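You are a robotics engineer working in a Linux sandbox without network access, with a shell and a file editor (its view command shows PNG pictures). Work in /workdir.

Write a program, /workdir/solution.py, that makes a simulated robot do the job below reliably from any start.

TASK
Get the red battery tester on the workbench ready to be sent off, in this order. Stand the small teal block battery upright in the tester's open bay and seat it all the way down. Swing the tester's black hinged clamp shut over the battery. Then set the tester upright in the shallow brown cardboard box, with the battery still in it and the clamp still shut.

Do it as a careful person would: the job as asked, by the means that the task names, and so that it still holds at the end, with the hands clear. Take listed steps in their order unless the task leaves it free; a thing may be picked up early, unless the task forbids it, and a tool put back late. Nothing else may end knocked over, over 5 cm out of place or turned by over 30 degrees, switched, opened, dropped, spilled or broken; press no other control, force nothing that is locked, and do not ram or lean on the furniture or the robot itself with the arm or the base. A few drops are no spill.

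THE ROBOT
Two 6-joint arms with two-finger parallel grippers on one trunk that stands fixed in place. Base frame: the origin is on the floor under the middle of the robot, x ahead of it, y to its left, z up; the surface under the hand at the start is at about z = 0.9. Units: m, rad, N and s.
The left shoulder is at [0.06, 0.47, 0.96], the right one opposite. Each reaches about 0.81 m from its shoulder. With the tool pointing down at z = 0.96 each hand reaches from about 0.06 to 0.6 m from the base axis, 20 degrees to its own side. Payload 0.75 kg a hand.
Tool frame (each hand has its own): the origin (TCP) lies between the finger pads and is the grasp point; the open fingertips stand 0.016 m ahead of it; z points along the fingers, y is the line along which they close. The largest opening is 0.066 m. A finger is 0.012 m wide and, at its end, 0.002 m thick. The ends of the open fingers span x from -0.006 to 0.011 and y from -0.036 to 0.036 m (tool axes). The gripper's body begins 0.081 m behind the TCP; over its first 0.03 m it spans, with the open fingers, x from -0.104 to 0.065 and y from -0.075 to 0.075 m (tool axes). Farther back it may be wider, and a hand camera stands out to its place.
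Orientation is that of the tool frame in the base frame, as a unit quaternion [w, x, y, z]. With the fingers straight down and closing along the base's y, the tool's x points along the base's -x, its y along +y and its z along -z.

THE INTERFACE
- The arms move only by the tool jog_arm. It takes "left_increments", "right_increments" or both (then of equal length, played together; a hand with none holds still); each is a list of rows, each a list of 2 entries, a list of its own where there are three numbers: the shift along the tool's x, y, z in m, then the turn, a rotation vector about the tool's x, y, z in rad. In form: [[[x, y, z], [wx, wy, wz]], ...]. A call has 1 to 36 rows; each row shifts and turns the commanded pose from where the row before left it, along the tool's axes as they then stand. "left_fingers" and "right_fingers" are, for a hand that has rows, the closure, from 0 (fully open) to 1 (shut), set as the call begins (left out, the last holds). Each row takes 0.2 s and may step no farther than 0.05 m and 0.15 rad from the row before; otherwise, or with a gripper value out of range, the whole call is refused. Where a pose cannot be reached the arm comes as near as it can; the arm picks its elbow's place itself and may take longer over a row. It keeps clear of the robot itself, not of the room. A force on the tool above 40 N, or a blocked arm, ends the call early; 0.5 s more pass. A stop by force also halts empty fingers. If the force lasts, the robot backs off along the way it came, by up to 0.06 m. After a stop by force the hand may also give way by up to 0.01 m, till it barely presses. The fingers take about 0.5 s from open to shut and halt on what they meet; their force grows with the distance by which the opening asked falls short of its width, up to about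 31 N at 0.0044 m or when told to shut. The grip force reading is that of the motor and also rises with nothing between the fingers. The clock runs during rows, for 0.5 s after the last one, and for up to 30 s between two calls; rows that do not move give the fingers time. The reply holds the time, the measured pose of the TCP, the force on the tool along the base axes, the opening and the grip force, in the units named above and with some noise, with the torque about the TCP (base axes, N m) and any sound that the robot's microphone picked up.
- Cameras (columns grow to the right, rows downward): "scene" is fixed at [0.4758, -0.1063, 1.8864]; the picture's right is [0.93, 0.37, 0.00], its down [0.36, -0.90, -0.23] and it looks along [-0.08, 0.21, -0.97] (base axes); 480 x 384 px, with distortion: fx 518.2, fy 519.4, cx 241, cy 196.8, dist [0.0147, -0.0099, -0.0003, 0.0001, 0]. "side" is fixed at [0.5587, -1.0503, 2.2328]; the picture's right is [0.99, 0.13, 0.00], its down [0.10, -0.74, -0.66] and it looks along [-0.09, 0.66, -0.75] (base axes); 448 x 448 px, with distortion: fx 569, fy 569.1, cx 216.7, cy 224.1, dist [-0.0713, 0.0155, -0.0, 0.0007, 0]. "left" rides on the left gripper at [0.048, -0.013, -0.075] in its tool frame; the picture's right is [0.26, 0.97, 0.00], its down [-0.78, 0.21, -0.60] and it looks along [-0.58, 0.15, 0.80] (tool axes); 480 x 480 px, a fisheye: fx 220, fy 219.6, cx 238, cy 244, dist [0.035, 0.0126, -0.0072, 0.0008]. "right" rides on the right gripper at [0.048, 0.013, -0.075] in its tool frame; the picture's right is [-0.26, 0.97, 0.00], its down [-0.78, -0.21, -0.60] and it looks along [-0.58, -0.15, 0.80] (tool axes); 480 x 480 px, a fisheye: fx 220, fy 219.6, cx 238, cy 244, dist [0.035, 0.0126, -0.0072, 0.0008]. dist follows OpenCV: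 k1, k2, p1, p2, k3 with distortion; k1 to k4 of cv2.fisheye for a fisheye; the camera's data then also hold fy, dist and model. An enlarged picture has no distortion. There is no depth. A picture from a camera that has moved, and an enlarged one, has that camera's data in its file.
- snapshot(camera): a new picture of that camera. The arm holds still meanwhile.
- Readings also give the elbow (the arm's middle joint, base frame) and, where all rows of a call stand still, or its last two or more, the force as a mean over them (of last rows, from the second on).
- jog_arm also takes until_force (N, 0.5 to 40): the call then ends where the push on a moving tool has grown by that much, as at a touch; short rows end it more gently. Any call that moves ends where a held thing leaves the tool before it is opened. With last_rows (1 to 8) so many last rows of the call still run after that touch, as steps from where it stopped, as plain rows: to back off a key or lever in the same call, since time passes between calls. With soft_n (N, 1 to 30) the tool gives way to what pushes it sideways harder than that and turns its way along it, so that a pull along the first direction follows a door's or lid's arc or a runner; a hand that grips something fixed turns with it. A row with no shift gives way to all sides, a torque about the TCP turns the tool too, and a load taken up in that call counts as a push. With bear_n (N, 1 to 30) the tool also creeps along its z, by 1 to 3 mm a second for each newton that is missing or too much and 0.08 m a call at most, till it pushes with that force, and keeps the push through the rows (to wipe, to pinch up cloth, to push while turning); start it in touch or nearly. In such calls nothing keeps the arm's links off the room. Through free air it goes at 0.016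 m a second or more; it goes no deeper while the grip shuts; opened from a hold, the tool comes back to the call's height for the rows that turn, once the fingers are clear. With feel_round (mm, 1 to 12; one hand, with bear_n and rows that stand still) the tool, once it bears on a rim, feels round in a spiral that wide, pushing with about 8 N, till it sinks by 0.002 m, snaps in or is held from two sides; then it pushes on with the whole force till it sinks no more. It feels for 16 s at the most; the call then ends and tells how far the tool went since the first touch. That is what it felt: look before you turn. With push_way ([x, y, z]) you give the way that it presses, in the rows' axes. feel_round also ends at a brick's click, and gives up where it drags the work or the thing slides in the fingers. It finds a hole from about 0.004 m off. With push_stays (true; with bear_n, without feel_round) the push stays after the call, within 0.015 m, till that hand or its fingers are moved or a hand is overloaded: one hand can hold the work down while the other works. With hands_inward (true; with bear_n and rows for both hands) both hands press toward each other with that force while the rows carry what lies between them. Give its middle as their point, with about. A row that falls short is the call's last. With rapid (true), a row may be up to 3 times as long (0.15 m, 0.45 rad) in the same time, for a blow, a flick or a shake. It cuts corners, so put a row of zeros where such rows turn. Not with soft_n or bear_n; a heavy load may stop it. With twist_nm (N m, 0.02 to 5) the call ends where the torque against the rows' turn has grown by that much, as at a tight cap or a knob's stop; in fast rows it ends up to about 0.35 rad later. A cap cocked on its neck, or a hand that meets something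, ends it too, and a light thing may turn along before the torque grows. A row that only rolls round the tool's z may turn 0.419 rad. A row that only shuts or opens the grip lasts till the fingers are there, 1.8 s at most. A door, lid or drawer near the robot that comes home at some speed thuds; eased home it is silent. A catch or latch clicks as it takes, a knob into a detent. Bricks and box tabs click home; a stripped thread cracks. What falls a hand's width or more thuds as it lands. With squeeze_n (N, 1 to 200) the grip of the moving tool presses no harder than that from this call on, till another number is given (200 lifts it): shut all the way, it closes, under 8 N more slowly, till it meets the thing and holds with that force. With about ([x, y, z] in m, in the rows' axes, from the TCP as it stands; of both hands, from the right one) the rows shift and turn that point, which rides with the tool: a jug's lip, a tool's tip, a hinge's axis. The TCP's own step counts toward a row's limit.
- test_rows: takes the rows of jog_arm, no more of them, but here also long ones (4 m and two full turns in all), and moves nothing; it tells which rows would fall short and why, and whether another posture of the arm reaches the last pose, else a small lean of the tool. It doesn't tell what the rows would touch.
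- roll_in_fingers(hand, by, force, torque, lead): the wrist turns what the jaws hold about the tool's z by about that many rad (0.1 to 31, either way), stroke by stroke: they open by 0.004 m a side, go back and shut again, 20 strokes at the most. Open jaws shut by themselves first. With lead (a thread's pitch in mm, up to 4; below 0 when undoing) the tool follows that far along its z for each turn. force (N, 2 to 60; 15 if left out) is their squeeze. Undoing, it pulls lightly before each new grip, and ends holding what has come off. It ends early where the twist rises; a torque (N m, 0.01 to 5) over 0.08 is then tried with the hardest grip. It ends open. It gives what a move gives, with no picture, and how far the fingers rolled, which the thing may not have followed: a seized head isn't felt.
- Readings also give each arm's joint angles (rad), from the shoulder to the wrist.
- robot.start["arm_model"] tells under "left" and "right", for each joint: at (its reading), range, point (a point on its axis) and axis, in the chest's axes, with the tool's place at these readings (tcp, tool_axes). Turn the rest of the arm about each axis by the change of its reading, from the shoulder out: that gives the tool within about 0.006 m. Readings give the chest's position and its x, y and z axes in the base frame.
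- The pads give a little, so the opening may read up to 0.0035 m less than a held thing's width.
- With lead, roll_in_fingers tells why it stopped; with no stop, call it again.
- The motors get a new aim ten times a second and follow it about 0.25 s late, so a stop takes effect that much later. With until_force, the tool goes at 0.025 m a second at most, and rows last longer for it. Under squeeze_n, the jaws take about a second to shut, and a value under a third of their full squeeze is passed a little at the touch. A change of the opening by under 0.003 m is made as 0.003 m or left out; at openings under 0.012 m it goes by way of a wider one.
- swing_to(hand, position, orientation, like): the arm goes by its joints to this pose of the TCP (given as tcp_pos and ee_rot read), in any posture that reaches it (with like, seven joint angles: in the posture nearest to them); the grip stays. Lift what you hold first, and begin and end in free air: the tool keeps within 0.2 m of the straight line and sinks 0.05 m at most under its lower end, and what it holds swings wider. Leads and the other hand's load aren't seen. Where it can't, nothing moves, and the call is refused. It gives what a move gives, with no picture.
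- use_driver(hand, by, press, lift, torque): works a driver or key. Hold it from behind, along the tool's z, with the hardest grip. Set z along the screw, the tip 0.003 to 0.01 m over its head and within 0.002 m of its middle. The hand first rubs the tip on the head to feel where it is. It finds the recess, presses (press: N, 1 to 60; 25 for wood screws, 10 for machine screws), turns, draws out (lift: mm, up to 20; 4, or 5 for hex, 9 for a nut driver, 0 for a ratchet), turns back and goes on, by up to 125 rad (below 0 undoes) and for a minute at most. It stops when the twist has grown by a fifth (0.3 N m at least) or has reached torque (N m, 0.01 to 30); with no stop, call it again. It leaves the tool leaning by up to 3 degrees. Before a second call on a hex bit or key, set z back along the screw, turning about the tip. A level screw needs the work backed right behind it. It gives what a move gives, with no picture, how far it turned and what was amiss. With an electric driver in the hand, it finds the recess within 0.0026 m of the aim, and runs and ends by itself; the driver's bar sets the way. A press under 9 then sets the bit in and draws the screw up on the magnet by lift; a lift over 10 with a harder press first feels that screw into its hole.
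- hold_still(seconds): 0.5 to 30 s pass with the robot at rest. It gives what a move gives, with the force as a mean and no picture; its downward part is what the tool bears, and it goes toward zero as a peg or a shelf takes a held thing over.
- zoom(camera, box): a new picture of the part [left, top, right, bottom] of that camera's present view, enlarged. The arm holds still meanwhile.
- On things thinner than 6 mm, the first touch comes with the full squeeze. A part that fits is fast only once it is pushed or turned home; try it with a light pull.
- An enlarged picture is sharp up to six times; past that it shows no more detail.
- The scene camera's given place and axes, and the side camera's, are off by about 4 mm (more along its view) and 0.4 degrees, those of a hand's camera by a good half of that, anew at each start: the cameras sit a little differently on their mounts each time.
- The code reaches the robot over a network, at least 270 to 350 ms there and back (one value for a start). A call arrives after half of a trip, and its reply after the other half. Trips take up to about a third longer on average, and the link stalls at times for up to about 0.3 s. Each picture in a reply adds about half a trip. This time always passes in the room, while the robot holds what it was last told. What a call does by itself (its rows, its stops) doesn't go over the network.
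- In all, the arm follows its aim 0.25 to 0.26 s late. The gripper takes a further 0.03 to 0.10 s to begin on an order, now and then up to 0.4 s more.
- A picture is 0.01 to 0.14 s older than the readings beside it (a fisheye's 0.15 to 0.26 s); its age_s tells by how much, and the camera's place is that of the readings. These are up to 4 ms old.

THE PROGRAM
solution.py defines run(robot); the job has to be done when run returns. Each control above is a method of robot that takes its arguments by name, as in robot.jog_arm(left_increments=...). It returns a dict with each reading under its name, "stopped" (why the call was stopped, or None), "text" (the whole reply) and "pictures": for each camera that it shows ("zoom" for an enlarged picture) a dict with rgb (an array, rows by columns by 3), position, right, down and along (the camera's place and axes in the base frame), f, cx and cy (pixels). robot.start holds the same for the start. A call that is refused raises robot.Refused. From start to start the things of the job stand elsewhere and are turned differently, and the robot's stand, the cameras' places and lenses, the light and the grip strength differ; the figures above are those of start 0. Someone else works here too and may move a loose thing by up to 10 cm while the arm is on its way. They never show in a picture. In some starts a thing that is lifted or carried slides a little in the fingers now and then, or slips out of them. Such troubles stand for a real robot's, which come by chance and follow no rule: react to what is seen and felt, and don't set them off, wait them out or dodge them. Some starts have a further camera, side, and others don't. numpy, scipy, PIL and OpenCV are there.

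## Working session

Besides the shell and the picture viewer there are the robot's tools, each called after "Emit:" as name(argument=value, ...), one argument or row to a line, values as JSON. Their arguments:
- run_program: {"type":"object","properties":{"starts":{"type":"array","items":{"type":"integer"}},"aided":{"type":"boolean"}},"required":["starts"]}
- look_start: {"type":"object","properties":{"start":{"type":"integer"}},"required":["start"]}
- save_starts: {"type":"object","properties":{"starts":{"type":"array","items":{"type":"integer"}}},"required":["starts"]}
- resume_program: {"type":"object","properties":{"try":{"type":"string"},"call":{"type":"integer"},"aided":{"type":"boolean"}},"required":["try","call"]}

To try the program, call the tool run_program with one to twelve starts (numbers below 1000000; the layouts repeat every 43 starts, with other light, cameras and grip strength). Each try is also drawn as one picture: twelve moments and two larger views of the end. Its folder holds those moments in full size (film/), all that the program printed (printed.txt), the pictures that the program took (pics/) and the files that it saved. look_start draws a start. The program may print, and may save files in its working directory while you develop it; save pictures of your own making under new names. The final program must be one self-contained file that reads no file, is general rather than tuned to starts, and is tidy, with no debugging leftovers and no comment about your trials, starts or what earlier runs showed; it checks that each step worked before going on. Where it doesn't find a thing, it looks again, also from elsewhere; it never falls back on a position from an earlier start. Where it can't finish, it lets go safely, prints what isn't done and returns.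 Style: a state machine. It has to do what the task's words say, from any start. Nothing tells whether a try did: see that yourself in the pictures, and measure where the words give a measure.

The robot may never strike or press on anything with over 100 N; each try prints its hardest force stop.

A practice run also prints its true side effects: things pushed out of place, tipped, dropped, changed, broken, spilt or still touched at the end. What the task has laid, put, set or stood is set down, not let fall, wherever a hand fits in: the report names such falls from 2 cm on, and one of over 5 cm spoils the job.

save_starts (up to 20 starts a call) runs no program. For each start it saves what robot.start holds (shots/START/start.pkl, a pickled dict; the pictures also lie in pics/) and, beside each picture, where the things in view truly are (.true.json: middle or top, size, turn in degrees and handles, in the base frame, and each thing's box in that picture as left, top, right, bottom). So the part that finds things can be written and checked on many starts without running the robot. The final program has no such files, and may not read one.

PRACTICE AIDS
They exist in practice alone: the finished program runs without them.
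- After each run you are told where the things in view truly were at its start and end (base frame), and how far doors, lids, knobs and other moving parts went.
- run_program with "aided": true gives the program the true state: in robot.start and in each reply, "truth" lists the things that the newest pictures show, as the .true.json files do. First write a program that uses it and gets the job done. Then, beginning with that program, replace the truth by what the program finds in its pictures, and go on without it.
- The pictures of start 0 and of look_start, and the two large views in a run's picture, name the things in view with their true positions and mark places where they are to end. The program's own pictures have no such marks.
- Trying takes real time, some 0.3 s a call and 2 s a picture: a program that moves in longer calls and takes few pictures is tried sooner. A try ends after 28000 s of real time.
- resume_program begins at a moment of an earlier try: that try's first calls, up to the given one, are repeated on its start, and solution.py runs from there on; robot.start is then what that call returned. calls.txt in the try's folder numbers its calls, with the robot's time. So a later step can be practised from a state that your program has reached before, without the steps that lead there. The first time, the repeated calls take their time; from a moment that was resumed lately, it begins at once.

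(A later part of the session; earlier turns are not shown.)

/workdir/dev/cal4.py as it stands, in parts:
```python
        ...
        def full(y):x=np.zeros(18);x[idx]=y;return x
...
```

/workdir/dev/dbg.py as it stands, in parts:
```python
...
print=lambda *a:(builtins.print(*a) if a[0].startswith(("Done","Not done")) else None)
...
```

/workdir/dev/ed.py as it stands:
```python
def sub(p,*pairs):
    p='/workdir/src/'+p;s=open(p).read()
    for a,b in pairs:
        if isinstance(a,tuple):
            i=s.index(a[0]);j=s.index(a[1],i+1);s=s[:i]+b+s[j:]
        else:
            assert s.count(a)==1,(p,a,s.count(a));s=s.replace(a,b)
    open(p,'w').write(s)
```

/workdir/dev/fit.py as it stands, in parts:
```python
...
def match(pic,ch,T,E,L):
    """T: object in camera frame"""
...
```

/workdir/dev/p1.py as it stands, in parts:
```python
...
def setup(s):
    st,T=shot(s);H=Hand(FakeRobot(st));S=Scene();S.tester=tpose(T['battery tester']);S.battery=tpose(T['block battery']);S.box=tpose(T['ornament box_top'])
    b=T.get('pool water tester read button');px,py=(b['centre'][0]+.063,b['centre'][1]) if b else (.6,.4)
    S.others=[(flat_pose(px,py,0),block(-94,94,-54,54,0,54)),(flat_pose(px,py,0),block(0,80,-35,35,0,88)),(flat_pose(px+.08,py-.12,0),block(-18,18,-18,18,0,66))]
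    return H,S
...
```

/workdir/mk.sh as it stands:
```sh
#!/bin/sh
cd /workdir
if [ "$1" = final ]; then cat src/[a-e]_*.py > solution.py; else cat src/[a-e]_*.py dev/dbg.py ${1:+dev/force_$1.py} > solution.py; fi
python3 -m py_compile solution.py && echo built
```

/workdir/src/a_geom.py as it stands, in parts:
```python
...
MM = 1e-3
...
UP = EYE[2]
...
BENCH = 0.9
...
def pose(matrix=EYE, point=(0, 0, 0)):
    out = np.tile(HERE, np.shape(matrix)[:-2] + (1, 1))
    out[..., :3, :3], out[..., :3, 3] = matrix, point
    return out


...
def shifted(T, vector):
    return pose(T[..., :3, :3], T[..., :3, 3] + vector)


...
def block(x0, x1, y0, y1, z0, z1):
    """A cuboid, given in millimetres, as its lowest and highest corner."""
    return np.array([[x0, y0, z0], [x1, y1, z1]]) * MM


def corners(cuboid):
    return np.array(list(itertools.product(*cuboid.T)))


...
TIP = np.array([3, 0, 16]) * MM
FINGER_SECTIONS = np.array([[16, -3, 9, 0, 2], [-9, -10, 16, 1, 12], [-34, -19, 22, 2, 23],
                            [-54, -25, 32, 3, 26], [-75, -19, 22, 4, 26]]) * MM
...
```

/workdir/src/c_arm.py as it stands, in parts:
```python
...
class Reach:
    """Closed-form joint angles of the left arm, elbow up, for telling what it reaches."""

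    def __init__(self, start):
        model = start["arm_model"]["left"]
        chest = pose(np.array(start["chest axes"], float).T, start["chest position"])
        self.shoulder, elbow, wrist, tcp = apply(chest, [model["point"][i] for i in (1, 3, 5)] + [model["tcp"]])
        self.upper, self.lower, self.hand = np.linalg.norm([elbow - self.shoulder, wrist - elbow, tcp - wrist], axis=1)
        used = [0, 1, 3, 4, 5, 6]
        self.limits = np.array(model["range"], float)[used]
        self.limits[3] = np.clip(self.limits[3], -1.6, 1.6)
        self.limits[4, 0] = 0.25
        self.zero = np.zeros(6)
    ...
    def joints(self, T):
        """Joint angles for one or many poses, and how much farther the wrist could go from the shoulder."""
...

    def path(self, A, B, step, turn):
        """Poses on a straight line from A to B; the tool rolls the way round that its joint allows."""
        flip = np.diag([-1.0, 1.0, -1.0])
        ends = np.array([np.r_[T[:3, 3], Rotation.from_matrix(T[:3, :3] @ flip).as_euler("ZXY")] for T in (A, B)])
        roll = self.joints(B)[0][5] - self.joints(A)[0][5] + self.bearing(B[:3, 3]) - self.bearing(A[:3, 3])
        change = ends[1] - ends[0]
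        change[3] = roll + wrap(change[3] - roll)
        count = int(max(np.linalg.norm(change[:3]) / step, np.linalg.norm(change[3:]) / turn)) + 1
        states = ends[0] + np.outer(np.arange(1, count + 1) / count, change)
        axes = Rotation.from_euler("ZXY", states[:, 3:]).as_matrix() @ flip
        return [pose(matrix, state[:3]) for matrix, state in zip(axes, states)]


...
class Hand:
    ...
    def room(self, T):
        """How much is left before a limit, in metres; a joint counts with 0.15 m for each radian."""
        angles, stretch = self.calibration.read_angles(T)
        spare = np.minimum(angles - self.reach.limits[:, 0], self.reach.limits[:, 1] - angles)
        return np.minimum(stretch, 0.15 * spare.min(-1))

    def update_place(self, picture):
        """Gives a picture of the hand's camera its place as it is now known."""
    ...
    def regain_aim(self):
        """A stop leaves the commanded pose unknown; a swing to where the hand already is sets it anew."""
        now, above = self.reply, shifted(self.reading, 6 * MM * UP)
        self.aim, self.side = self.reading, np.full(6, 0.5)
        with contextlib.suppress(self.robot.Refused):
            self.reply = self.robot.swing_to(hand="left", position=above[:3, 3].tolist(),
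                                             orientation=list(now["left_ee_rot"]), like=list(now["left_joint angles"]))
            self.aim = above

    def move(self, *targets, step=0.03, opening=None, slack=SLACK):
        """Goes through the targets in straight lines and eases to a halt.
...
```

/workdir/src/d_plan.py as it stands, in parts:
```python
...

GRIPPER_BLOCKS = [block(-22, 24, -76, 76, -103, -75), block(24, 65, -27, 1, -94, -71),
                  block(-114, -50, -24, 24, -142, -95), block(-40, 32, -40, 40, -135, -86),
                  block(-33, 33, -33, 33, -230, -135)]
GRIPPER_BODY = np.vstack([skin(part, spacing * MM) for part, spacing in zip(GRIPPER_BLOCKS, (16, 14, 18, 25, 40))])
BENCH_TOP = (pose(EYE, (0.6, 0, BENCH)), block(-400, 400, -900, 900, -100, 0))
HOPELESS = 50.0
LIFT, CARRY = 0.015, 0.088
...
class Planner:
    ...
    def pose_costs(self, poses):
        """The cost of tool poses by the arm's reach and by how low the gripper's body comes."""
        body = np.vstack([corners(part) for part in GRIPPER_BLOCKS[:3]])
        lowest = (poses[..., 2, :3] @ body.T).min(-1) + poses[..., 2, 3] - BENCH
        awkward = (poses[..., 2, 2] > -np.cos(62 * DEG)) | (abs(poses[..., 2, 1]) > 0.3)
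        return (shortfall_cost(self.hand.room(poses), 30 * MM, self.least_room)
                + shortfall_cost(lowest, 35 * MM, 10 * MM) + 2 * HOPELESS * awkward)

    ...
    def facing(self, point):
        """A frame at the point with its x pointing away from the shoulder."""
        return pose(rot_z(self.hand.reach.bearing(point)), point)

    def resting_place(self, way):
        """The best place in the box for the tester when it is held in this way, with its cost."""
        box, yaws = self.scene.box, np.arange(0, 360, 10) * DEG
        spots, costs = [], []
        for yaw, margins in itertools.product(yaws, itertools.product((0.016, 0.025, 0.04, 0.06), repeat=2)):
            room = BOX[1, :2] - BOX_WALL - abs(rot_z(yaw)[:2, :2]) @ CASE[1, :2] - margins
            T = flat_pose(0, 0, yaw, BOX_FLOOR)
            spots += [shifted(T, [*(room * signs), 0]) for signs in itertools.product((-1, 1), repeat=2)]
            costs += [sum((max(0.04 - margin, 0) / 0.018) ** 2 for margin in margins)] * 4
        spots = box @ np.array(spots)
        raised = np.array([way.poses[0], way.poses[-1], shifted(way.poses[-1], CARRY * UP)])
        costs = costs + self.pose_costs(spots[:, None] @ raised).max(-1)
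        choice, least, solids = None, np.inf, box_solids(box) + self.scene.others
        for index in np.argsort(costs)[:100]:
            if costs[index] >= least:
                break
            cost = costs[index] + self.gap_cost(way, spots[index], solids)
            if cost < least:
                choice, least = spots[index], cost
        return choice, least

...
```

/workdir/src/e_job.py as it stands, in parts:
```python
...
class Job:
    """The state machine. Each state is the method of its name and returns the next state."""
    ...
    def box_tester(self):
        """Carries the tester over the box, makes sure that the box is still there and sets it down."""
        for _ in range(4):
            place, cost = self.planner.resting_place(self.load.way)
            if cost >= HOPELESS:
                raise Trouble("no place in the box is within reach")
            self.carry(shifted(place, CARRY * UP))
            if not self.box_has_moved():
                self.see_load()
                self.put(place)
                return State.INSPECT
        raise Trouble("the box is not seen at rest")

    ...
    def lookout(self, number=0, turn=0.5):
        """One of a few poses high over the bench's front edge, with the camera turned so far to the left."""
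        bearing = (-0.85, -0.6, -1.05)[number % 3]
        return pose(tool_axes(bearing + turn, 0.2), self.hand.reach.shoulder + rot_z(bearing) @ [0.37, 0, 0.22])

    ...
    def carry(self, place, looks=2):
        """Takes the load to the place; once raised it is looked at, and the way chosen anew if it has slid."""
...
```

View /workdir/runs/037_start3009/film.png

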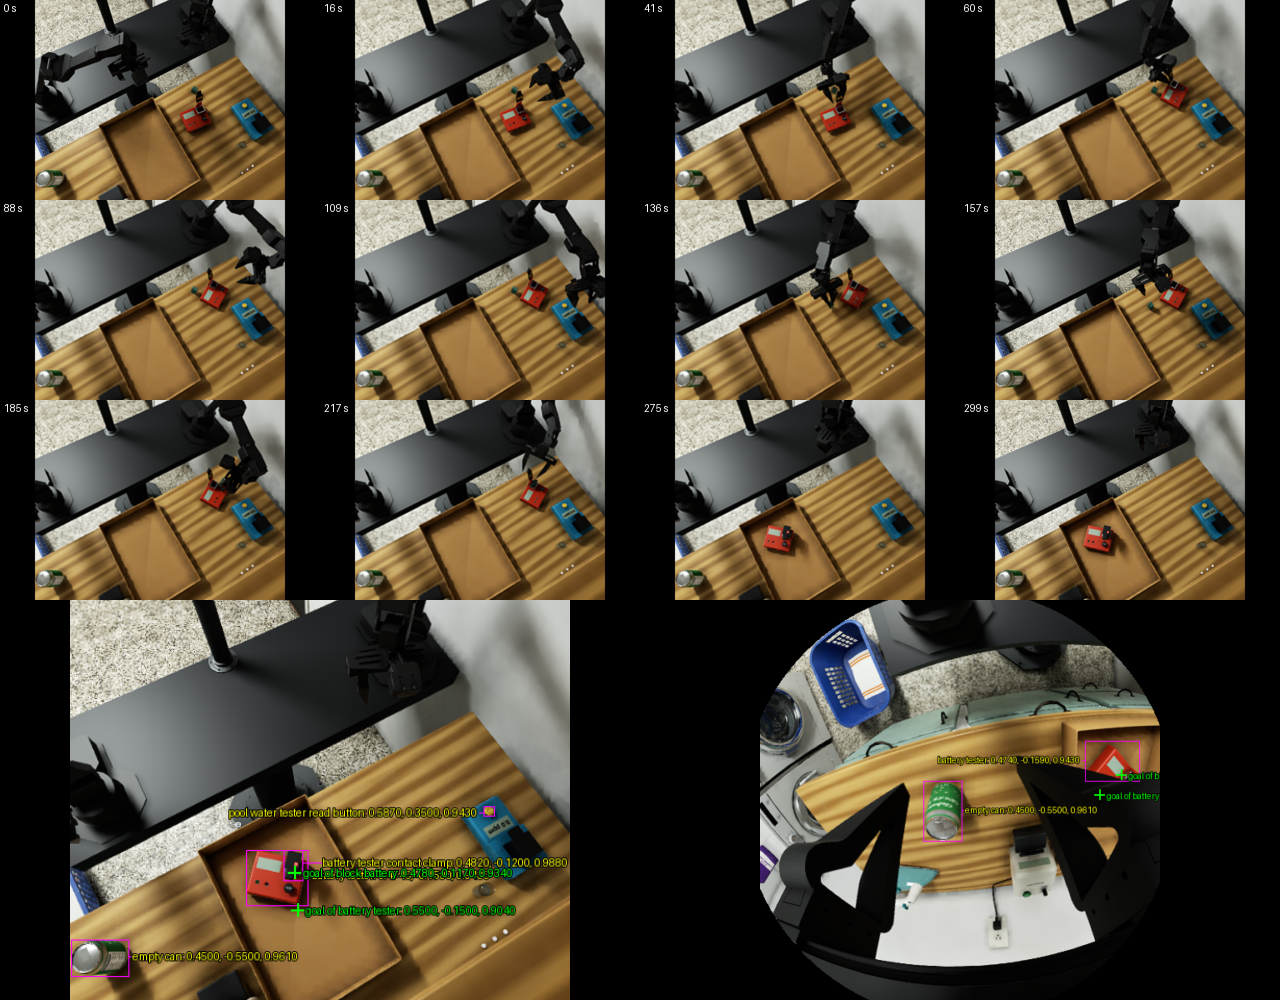

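```bash
cd /workdir; cat > solution.py <<'E'
def run(robot):
    r = robot.start
    print({k: r[k] for k in r if k.startswith("left_") or k == "chest position"})
    print(r["text"][:600])
E
sed -n 36,40p runs/037_start3009/calls.txt; grep -h 'leant' runs/016_start1/dbg.txt | cut -c1-60; grep -n -B3 -m1 leant runs/016_start1/dbg.txt | cut -c1-200
```

```text
36 66.5 s jog_arm
37 70.2 s jog_arm
38 71.3 s swing_to
39 75.3 s jog_arm
40 75.7 s snapshot
   .47 t90 n8 p[581 490 171] e[-0 -9 4] q[-25 9] op66/0 t[65
   .48 t94 n19 p[245 145 281] e[0 -4 1] q[-4 -19] op66/0 t[6
   .94 t177 n8 p[583 484 161] e[2 -21 -2] q[-23 21] op66/0 t
72-!!! the clamp is not open
73-== LET_GO T(647,140,0.0 y7 l0.0) B(446,324,0.0 y-136 l0.0) cl0 loadedFalse skew[2.8 4.1 -1.2] off[-7 -0 -4]
74-   .46 t87 n4 p[585 461 125] e[2 6 -6] q[7 1] op66/0 t[656 145 39]6/0 a[455 323 24]-139/0 cl-0  
75:   .47 t90 n8 p[581 490 171] e[-0 -9 4] q[-25 9] op66/0 t[656 145 39]6/0 a[455 323 24]-139/0 cl-0  ['the left forearm leant on something, up to 9 N']
```

Emit:
resume_program(
  try="037_start3009",
  call=37,
)

```text
start 3009: the program ran to its end; ended at 70 s after 0 calls; force stops 0; side effects: none; picture: runs/038_start3009/film.png
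truly, at the start (base frame, m): block battery middle [0.398, 0.193, 0.924], turned -159.0 degrees; battery tester bay top [0.499, 0.158, 0.93], turned -7.0 degrees; battery tester contact clamp middle [0.46, 0.163, 1.016], turned to 115.0 degrees (shut 0.0, open 115.0); battery tester middle [0.52, 0.121, 0.939], turned 83.0 degrees; ornament box top [0.55, -0.15, 0.904], turned 180.0 degrees; battery tester test button middle [0.546, 0.152, 0.938], slid to -0.0 (shut 0.0, open 0.004); ornament box middle [0.55, -0.15, 0.93], turned 180.0 degrees; pool water tester read button middle [0.587, 0.35, 0.943], slid to -0.0 (shut 0.0, open 0.004)
truly, at the end (base frame, m): block battery middle [0.398, 0.193, 0.924], turned -159.0 degrees; battery tester bay top [0.425, 0.286, 0.93], turned 29.0 degrees; battery tester contact clamp middle [0.389, 0.266, 1.016], turned to 115.0 degrees (shut 0.0, open 115.0); battery tester middle [0.463, 0.269, 0.939], turned 119.0 degrees; ornament box top [0.55, -0.15, 0.904], turned 180.0 degrees; battery tester test button middle [0.466, 0.309, 0.938], slid to -0.0 (shut 0.0, open 0.004); empty can middle [0.45, -0.55, 0.961], turned -90.0 degrees; pool water tester read button middle [0.587, 0.35, 0.943], slid to -0.0 (shut 0.0, open 0.004); pool water tester middle [0.65, 0.35, 0.922], turned -90.0 degrees; battery drawer middle [0.547, 0.25, 0.742], slid to 0.0 (shut 0.0, open 0.4); pool water tester light cap middle [0.687, 0.35, 0.973], turned to -0.0 degrees (shut 0.0, open 110.0); test vial middle [0.73, 0.23, 0.931], turned 180.0 degrees
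truly, parts that move: battery tester contact clamp turns from 0 (shut) to 115 (open) degrees: 115 at the start, 115 to 115 on the way, 115 at the end; battery tester test button slides from 0 (shut) to 4 (open) mm: -0 at the start, -0 to -0 on the way, -0 at the end; pool water tester read button slides from 0 (shut) to 4 (open) mm: -0 at the start, -0 to -0 on the way, -0 at the end; pool water tester light cap turns from 0 (shut) to 110 (open) degrees: -0 at the start, -0 to -0 on the way, -0 at the end; battery drawer slides from 0 (shut) to 400 (open) mm: 0 at the start, 0 to 0 on the way, 0 at the end
{'left_tcp_pos': [0.3056, 0.2993, 1.0341], 'left_ee_rot': [0.351, 0.24, 0.898, -0.113], 'left_contact_force': [1.6, 11.6, 0.3], 'left_wrist_torque': [0.2, 0.31, 0.02], 'left_opening': 0.0655, 'left_finger_force': 0.0, 'left_joint angles': [0.634, -0.642, 0.0, 2.402, -0.068, 0.63, 0.15], 'left_elbow': [-0.046, 0.548, 1.2361], 'chest position': [-0.0004, -0.0003, 0.9599]}
clock: 70.2
left_tcp_pos: [0.3056, 0.2993, 1.0341]
left_ee_rot: [0.351, 0.24, 0.898, -0.113]
left_contact_force: [1.6, 11.6, 0.3]
left_wrist_torque: [0.2, 0.31, 0.02]
left_opening: 0.0655
left_finger_force: 0.0
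left_joint angles: [0.634, -0.642, 0.0, 2.402, -0.068, 0.63, 0.15]
left_elbow: [-0.046, 0.548, 1.2361]
right_tcp_pos: [0.2919, -0.4698, 1.166]
right_ee_rot: [-0.009, 0.003, 1.0, 0.001]
right_contact_force: [2.3, -0.8, 3.8]
right_wrist_torque: [-0.02, 0.24, -0.02]
right_opening: 0.066
right_finger_force: 0.0
right_joint angles: [0.0, -0.347, 0.0, 1.566, 0.002, 1.943, 0.003]
right_elbow:
```

```bash
cd /workdir; cat > /tmp/f2.py <<'E'
import re,glob,collections,sys
B=collections.defaultdict(list)
for f in sorted(sum((glob.glob(f'/workdir/runs/{r}_*/dbg.txt') for r in sys.argv[1:]),[])):
    st=''
    for l in open(f):
        if l.startswith('=='):st=l.split()[1]
        if l.startswith((' put',' lower',' take')):st=st.split('/')[0]+'/'+l.split()[0]
        m=re.match(r'   \.(\d+) .* s(-?\d+) F(\d+) op(\d+)/(\d+)',l)
        if m and (int(m[2])<32 or int(m[3])>33):B[st,int(m[5])>8].append(f"{f.split('/')[-2][9:]}:{m[2]}/{m[3]}")
for k in B:print(k,len(B[k]),' '.join(B[k][-22:]))
E
python3 /tmp/f2.py 028 029 037
```

```text
('TAKE_BATTERY/take', False) 17 35:31/26 35:30/7 35:29/10 35:27/30 35:16/33 35:12/22 35:11/25 74:16/30 3002:20/32 3002:13/33 3002:17/37 3002:15/7 3002:16/6 3002:14/31 3002:10/26 3002:12/32 3002:11/38
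('TAKE_BATTERY/take', True) 4 35:11/3 35:8/33 3002:11/6 3002:7/33
('BOX_TESTER', True) 20 35:26/31 35:26/17 35:27/33 35:27/14 42:25/38 42:24/7 82:31/29 3002:22/33 3003:31/27 3004:29/25 3005:22/12 3006:25/32 3006:24/12 3009:17/39 3009:17/37 3009:19/22 3009:18/40 3011:26/35 3011:27/5 3011:26/34
('SEAT_BATTERY', True) 10 42:30/31 50:26/29 50:24/33 74:22/31 82:29/26 21:31/25 3002:22/13 3006:31/13 3007:21/28 3007:20/8
('SEAT_BATTERY/lower', False) 5 42:31/31 21:26/13 3002:26/28 3005:30/26 3007:24/27
('SURVEY', False) 7 55:26/23 74:31/28 74:28/30 14:27/27 3001:30/29 3006:24/27 3011:29/32
('INSPECT', False) 8 82:30/25 82:31/8 21:30/8 21:26/7 3:31/30 3002:29/28 3002:30/8 3006:21/28
('SHIFT/lower', False) 2 21:27/9 21:25/29
('OPEN_CLAMP', False) 1 21:23/28
('SHIFT/take', False) 10 21:22/25 21:27/6 3:27/31 3:31/9 3005:28/28 3005:29/21 3005:28/4 3005:28/26 3005:27/28 3005:29/26
('SHUT_CLAMP', False) 2 3:24/5 3004:26/25
('SHIFT/take', True) 6 3:29/32 3:26/34 3005:29/6 3005:24/31 3005:24/34 3005:25/27
('LET_GO/lower', True) 4 3009:27/28 3009:27/28 3011:40/36 3011:49/36
```

```bash
cd /workdir/dev; cp -r ../src /tmp/src_before9; cat > /tmp/e.py <<'E'
from ed import sub
sub('d_plan.py',
('''GRIPPER_BLOCKS = [block(-22, 24, -76, 76, -103, -75), block(24, 65, -27, 1, -94, -71),
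                  block(-114, -50, -24, 24, -142, -95), block(-40, 32, -40, 40, -135, -86),
                  block(-33, 33, -33, 33, -230, -135)]
''',''),
('''        body = np.vstack([corners(part) for part in GRIPPER_BLOCKS[:3]])
        lowest = (poses[..., 2, :3] @ body.T).min(-1) + poses[..., 2, 3] - BENCH
''','''        lowest = (poses[..., 2, :3] @ GRIPPER_CORNERS.T).min(-1) + poses[..., 2, 3] - BENCH
'''),
('''    def resting_place(self, way):''','''    def over_box(self, place):
        """Where the tester waits over its place: a little nearer, since the raised arm reaches less far."""
        return shifted(place, CARRY * UP - 0.035 * self.facing(place[:3, 3])[:3, 0])

    def resting_place(self, way):'''))
sub('a_geom.py',
('''FINGER_SECTIONS = ''','''GRIPPER_BLOCKS = [block(-22, 24, -76, 76, -103, -75), block(24, 65, -27, 1, -94, -71),
                  block(-114, -50, -24, 24, -142, -95), block(-40, 32, -40, 40, -135, -86),
                  block(-33, 33, -33, 33, -230, -135)]
GRIPPER_CORNERS = np.vstack([corners(part) for part in GRIPPER_BLOCKS[:3]])
FINGER_SECTIONS = '''))
sub('c_arm.py',
('''    def path(self, A, B, step, turn):''','''    def sideways(self, angles, T):
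        """How far the elbow, the wrist or the gripper's body stands out to the left of the shoulder."""
        swing, drop, bend = np.moveaxis(angles - self.zero, -1, 0)[:3]
        elbow, forearm = -np.sin(swing) * [self.upper * np.cos(drop), self.lower * np.cos(drop + bend)]
        body = (T[..., 1, :3] @ GRIPPER_CORNERS.T).max(-1) + T[..., 1, 3] - self.shoulder[1]
        return np.maximum(elbow + np.maximum(forearm, 0) + self.LINK_RADIUS, body)

    def path(self, A, B, step, turn):'''),
('''    """Closed-form joint angles of the left arm, elbow up, for telling what it reaches."""
''','''    """Closed-form joint angles of the left arm, elbow up, for telling what it reaches."""

    LINK_RADIUS = 0.04
'''),
('''        """How much is left before a limit, in metres; a joint counts with 0.15 m for each radian."""
''','''        """How much is left before a limit, in metres; a joint counts with 0.15 m for each radian.

        The arm stays short of its full stretch, where friction reads as a large force, and it keeps close to its
        shoulder on the left, where a wall may be.
        """
'''),
('''        return np.minimum(stretch, 0.15 * spare.min(-1))
''','''        return np.min([0.75 * stretch, 0.15 * spare.min(-1), 0.105 - self.reach.sideways(angles, T)], 0)
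'''),
('''        now, above = self.reply, shifted(self.reading, 6 * MM * UP)
        self.aim, self.side = self.reading, np.full(6, 0.5)
''','''        now, stopped, above = self.reply, self.reading, shifted(self.reading, 6 * MM * UP)
        self.aim = stopped
'''),
('''            self.aim = above
''','''            self.aim = above
        self.side = np.clip(0.5 + (self.reach.joints(self.reading)[0] - self.reach.joints(stopped)[0]) / 0.02, 0, 1)
'''))
sub('e_job.py',('''self.carry(shifted(place, CARRY * UP))''','''self.carry(self.planner.over_box(place))'''))
E
python3 - < /tmp/e.py; python3 - <<'E'
from p1 import *
H,S=setup(0)
q=[0.351, 0.24, 0.898, -0.113];T=pose(Rotation.from_quat([*q[1:],q[0]]).as_matrix(),[0.3056, 0.2993, 1.0341])
print(H.room(T),H.reach.sideways(H.reach.joints(T)[0],T),H.room(np.array([T,T])))
import types
for s in range(43):
    H,S=setup(s);J=types.SimpleNamespace(hand=H)
    r=[H.room(Job.lookout(J,n,t)) for n in range(3) for t in (1.3,.5)]
    if s<2:print(np.array(r))
    print(round(H.room(H.pose)*1e3),end=' ')
E
python3 p1.py > /tmp/p1_after2.txt; diff <(sed 's/ [0-9]*s$//' /tmp/p1_after.txt) <(sed 's/ [0-9]*s$//' /tmp/p1_after2.txt) | grep '^>' | cut -c1-170
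```

```text
> 0 (0.55,0.14,-27) 13 SHIFT h-0t45 (0.46,0.26,90) 8 BAT h-0t-30 ins h90t20 0.1 push h180t45 0.0 lift h-90t50P 0.4
> 1 (0.60,0.16,36) 16 SHIFT h-90t50P (0.42,0.19,90) ins h90t25 0.2 push h180t45 0.0 lift h-90t50P 1.0
> 2 (0.54,0.12,10) 13 SHIFT h-90t50P (0.39,0.15,-30) ins h90t40 4.8 push h-0t45 0.0 lift h-90t50P 0.4
> 3 (0.53,0.19,-84) | 21 TURN h90t20 (0.44,0.22,-30) ins h90t25 0.0 push h20t45 0.3 lift h-90t50P 0.2
> 5 (0.41,0.11,9) 8 SHIFT h90t5 (0.41,0.17,-15) 8 BAT h90t-20 ins h90t15 0.3 push h-0t45 0.0 lift h-90t50P 0.4
> 6 (0.42,0.13,82) ins h90t15 1.9 push h180t45 0.0 lift h-90t50P 0.4
> 7 (0.57,0.23,2) 12 SHIFT h-0t50 (0.45,0.26,45) ins h90t15 2.0 push h-0t45 0.0 lift h-90t50P 0.4
> 8 (0.56,0.13,-91) 10 SHIFT h90t35 (0.53,0.22,150) ins h90t35 2.0 push h180t45 0.0 lift h-90t50P 0.4
> 9 (0.59,0.10,-122) 97 SHIFT h90t35 (0.59,0.19,180) 102 BAT h-0t20 | 26 TURN h90t30 (0.50,0.22,150) ins h90t35 0.2 push h180t45 0.0 lift h-90t50P 2.2
> 10 (0.51,0.16,-107) | 21 TURN h90t15 (0.45,0.19,-30) ins h90t25 0.2 push h40t45 1.3 lift h-90t50P 0.5
> 11 (0.60,0.18,169) | 22 TURN h90t45 (0.51,0.21,150) ins h90t45 2.4 push h180t45 0.0 lift h-90t50P 0.4
> 12 (0.64,0.19,143) 13 SHIFT h180t45 (0.49,0.34,135) ins h90t35 2.7 push h180t45 0.0 lift h-90t47P 0.5
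> 13 (0.62,0.14,17) 16 SHIFT h-0t50 (0.45,0.29,45) ins h90t20 0.1 push h-0t45 0.0 lift h-90t50P 0.4
> 14 (0.58,0.23,21) 8 SHIFT h-90t47P (0.55,0.29,150) ins h90t25 0.0 push h180t45 0.0 lift h-90t50P 0.1
> 15 (0.59,0.12,-10) 17 SHIFT h-0t50 (0.41,0.24,15) ins h90t25 0.0 push h-0t45 0.0 lift h-90t50P 0.4
> 16 (0.46,0.15,55) 12 SHIFT h-0t50 (0.40,0.24,30) ins h90t25 0.0 push h-0t45 0.0 lift h-90t50P 0.4
> 18 (0.55,0.18,-94) | 21 TURN h90t20 (0.43,0.18,-30) ins h90t25 0.1 push h20t60 1.6 lift h-90t50P 0.4
> 19 (0.62,0.26,19) 12 SHIFT h-0t50 (0.44,0.23,0) 55 BAT h-0t-30 ins h90t15 0.3 push h-0t45 0.0 lift h-90t50P 0.1
> 20 (0.50,0.09,133) 52 BAT h-0t-10 | 27 TURN h-90t25 (0.50,0.09,90) ins h180t30 7.6 push h180t45 0.0 lift h-90t50P 3.0
> 22 (0.43,0.16,-73) 64 BAT h-0t10 | 21 TURN h90t5 (0.43,0.16,-30) ins h90t20 0.1 push h-0t45 0.0 lift h-90t50P 0.4
> 23 (0.39,0.13,166) | 21 TURN h90t-0 (0.39,0.16,120) ins h90t15 2.2 push h180t45 0.0 lift h-90t50P 0.4
> 25 (0.63,0.18,148) 14 SHIFT h180t45 (0.51,0.30,135) 8 BAT h-90t40 ins h90t25 0.5 push h180t45 0.0 lift h-90t47P 0.5
> 26 (0.46,0.11,117) ins h90t15 2.3 push h180t45 0.0 lift h-90t50P 3.0
> 27 (0.46,0.22,175) 8 BAT h-0t-10 | 21 TURN h90t-0 (0.46,0.22,120) ins h90t25 0.0 push h180t45 0.0 lift h-90t50P 0.2
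> 28 (0.61,0.12,-15) 155 BAT h90t-30 | 27 TURN h-0t50 (0.52,0.12,15) ins h-0t45 8.0 push h-20t45 0.5 lift h-90t50P 1.3
> 29 (0.46,0.07,-5) 13 SHIFT h-90t50P (0.40,0.19,0) ins h90t20 4.1 push h-0t45 0.0 lift h-90t50P 4.2
> 30 (0.42,0.10,84) 10 SHIFT h-90t50P (0.42,0.10,120) 100 BAT h90t-20 ins h90t25 0.1 push h180t45 0.0 lift h-90t50P 1.0
> 31 (0.65,0.20,-151) 12 SHIFT h90t35 (0.53,0.32,150) 62 BAT h90t-30 ins h90t15 0.6 push h180t45 0.0 lift h-90t47P 0.5
> 32 (0.53,0.16,1) 7 SHIFT h-90t50P (0.47,0.28,45) ins h90t15 0.5 push h-0t45 0.0 lift h-90t50P 0.2
> 34 (0.58,0.30,-97) | 21 TURN h90t15 (0.52,0.30,165) ins h90t25 0.0 push h40t45 1.6 lift h-90t50P 0.1
> 35 (0.42,0.11,-24) 70 SHIFT h-90t50P (0.42,0.20,-30) ins h90t35 0.2 push h-0t45 0.0 lift h-90t50P 3.0
> 37 (0.56,0.12,-159) | 21 TURN h90t25 (0.50,0.18,135) ins h90t30 0.1 push h160t60 1.6 lift h-90t50P 0.4
> 38 (0.55,0.10,-144) 14 SHIFT h90t25 (0.46,0.13,135) ins h90t25 0.1 push h180t45 0.0 lift h-90t50P 3.0
> 39 (0.55,0.11,-50) 16 SHIFT h-0t50 (0.40,0.20,15) 8 BAT h-0t10 ins h90t20 0.1 push h-0t45 0.0 lift h-90t50P 0.7
> 40 (0.64,0.23,94) 13 SHIFT h-90t50P (0.52,0.23,120) 9 BAT h90t-20 ins h90t15 0.7 push h180t45 0.0 lift h-90t47P 0.7
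> 42 (0.52,0.12,83) 11 SHIFT h-90t50P (0.46,0.30,105) ins h90t15 1.5 push h180t30 0.1 lift h-90t50P 3.0Traceback (most recent call last):
  File "<stdin>", line 4, in <module>
  File "/workdir/src/c_arm.py", line 174, in room
    return np.min([0.75 * stretch, 0.15 * spare.min(-1), 0.105 - self.reach.sideways(angles, T)], 0)
                                                                 ~~~~~~~~~~~~~~~~~~~^^^^^^^^^^^
  File "/workdir/src/c_arm.py", line 64, in sideways
    elbow, forearm = -np.sin(swing) * [self.upper * np.cos(drop), self.lower * np.cos(drop + bend)]
                     ~~~~~~~~~~~~~~~^~~~~~~~~~~~~~~~~~~~~~~~~~~~~~~~~~~~~~~~~~~~~~~~~~~~~~~~~~~~~~~
TypeError: can't multiply sequence by non-int of type 'numpy.float64'
```

```bash
cd /workdir/dev; python3 - <<'E'
from ed import sub
sub('c_arm.py',('''        elbow, forearm = -np.sin(swing) * [self.upper * np.cos(drop), self.lower * np.cos(drop + bend)]
''','''        elbow, forearm = -np.sin(swing) * np.array([self.upper * np.cos(drop), self.lower * np.cos(drop + bend)])
'''))
E
python3 - <<'E'
from p1 import *
H,S=setup(0)
q=[0.351, 0.24, 0.898, -0.113];T=pose(Rotation.from_quat([*q[1:],q[0]]).as_matrix(),[0.3056, 0.2993, 1.0341])
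print(H.room(T),H.reach.sideways(H.reach.joints(T)[0],T),H.room(np.array([T,T])))
import types
for s in range(43):
    H,S=setup(s);J=types.SimpleNamespace(hand=H)
    r=[H.room(Job.lookout(J,n,t)) for n in range(3) for t in (1.3,.5)]
    if s<2:print(np.array(r))
    print(round(H.room(H.pose)*1e3),end=' ')
E
grep -n -B12 -A3 '^   \.37 ' ../runs/037_start3009/dbg.txt | tail -8 | cut -c1-160
```

```text
-0.013606575764274362 0.11860657576427436 [-0.0136 -0.0136]
[0.0372 0.0536 0.0372 0.0536 0.0372 0.0536]
30 [0.0372 0.0536 0.0372 0.0536 0.0372 0.0536]
39 54 52 36 55 37 54 53 34 32 49 53 35 54 53 54 54 51 36 47 55 51 52 55 52 40 54 53 45 54 50 53 53 55 28 54 49 39 47 54 37 54 49-   .34 t62 n2 p[390 277 59] e[1 -1 3] q[-14 -10]11 s243 F11 op24/28 t[463 269 40]119/1 a[398 193 24]-159/0 cl115  
50-   .35 t64 n4 p[390 278 58] e[1 -0 2] q[-13 -7]5 s244 F6 op46/0 t[463 269 39]119/0 a[398 193 24]-159/0 cl115  
51-   .36 t66 n8 p[357 259 100] e[1 0 1] q[23 7]2 s230 F10 op46/0 t[463 269 39]119/0 a[398 193 24]-159/0 cl115  
52-== INSPECT T(452,275,0.0 y120 l0.0) B(388,199,0.0 y-160 l0.0) cl115 loadedFalse dq[1 -0 1 -3 -0 -0] off[-9 1 1]
53:   .37 t70 n27 p[296 302 134] e[-168 -42 -55] q[-1069 1391]2033 s333 F12 op66/0 t[463 269 39]119/0 a[398 193 24]-159/0 cl115 stopped in row 14 (left hand): t
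54-   .38 t71 n0 p[294 302 127] e[-170 -41 -62] q[13 -1]18 s333 F12 op66/0 t[463 269 39]119/0 a[398 193 24]-159/0 cl115  ['the left upper arm leant on something
55-!!! the arm stopped short (stopped in row 14 (left hand): the arm was blocked; the commanded pose is now the measured one)
56-== LET_GO T(452,275,0.0 y120 l0.0) B(388,199,0.0 y-160 l0.0) cl115 loadedFalse dq[1 -0 1 -3 -0 -0] off[-9 1 1]
```

```bash
cd /workdir; grep -B8 -A6 'left the tool' runs/037_start3007/dbg.txt | grep -v '!!!' | cut -c1-190 | head -16; echo; grep -B12 'has slid' runs/037_start3010/dbg.txt | cut -c1-190; ./mk.sh
```

```text
   .154 t299 n5 p[463 235 60] e[-1 0 1] q[-4 0]14 s173 F6 op46/0 t[524 241 39]121/0 a[485 257 54]121/0 cl1  
   .155 t302 n8 p[463 235 60] e[-0 1 1] q[-4 1]11 s173 F6 op24/33 t[524 241 39]120/0 a[485 258 54]120/0 cl1  
   best_fit #156 0.81 0.81 163 (526,233,-0.1 y120 l0.2)
   tip in load [33.9 44.0 47.1] turn [0 0 -0]
   .157 t304 n4 p[463 234 72] e[-0 -1 -3] q[36 17]7 s168 F12 op24/33 t[524 240 51]120/1 a[485 257 66]120/1 cl1  
   best_fit #158 0.82 0.82 164 (526,231,11.4 y119 l0.5)
   tip in load [33.8 44.1 47.1] turn [0 0 -1]
== BOX_TESTER T(526,232,0.0 y120 l0.0) BNone cl0 loadedTrue dq[-1 -0 -0 4 -1 -1] off[-4 -5 1]
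   .159 t307 n7 p[463 236 159] e[-0 1 5] q[28 15]15 s133 F3 op0/26 t[508 233 39]117/0 a[473 254 54]117/0 cl1 stopped in row 7 (left hand): the held thing left the tool; the commanded pose is
   .160 t308 n0 p[461 236 159] e[-1 2 5] q[1 -4]14 s133 F15 op0/26 t[508 233 39]117/0 a[473 254 54]117/0 cl1  
== LET_GO T(526,232,0.0 y120 l0.0) BNone cl0 loadedTrue dq[-1 -0 -0 4 -1 -1] off[-4 -5 1]
   .161 t310 n4 p[461 236 159] e[-1 1 4] q[4 11]5 s133 F14 op46/0 t[508 233 39]117/0 a[473 254 54]117/0 cl1  
== SURVEY T(526,232,0.0 y120 l0.0) BNone cl0 loadedTrue dq[-1 -0 -0 4 -1 -1] off[-4 -5 1]
   .162 t314 n11 p[246 147 277] e[2 -2 -3] q[0 15]4 s58 F20 op66/0 t[508 233 39]117/0 a[473 254 54]117/0 cl1  
   .164 t317 n8 p[243 150 282] e[-2 1 1] q[30 1]7 s75 F17 op66/0 t[508 233 39]117/0 a[473 254 54]117/0 cl1  
   search_tester #166 0.93 0.93 311 (510,223,0.2 y117 l0.2)

   refit_tester #102 0.74 0.74 271 (434,141,-1.5 y-1 l0.1)
   .103 t190 n5 p[470 211 75] e[1 2 0] q[-7 -10]11 s153 F8 op46/0 t[434 139 39]1/0 a[470 161 54]0/0 cl1  
   .104 t192 n1 p[470 209 74] e[0 -0 -1] q[16 -12]12 s153 F13 op46/0 t[434 139 39]1/0 a[470 161 54]0/0 cl1  
   refit_tester #105 0.78 0.78 265 (435,141,0.7 y-1 l0.5)
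   .106 t195 n5 p[468 194 60] e[-1 0 0] q[-8 -4]8 s154 F5 op46/0 t[434 139 39]1/0 a[470 161 54]0/0 cl1  
   .107 t198 n8 p[468 193 60] e[-1 -0 0] q[-9 -3]6 s155 F7 op23/33 t[434 139 39]1/0 a[470 161 54]0/0 cl1  
   best_fit #108 0.74 0.74 162 (435,142,0.5 y-1 l0.3)
   tip in load [33.5 42.5 45.8] turn [0 -0 0]
   .109 t200 n4 p[468 193 69] e[-1 -0 -6] q[40 7]6 s149 F11 op24/0 t[432 140 41]0/2 a[469 161 57]0/2 cl1  ['heard: click']
   .110 t202 n1 p[468 193 72] e[-1 -0 -2] q[42 -8]9 s150 F21 op23/33 t[432 134 41]-1/0 a[469 155 55]-1/0 cl1  
   best_fit #111 0.80 0.80 230 (432,137,1.4 y-2 l0.1)
   tip in load [33.5 47.6 57.9] turn [-0 0 -1]
!!! the tester has slid in the fingers
built
```

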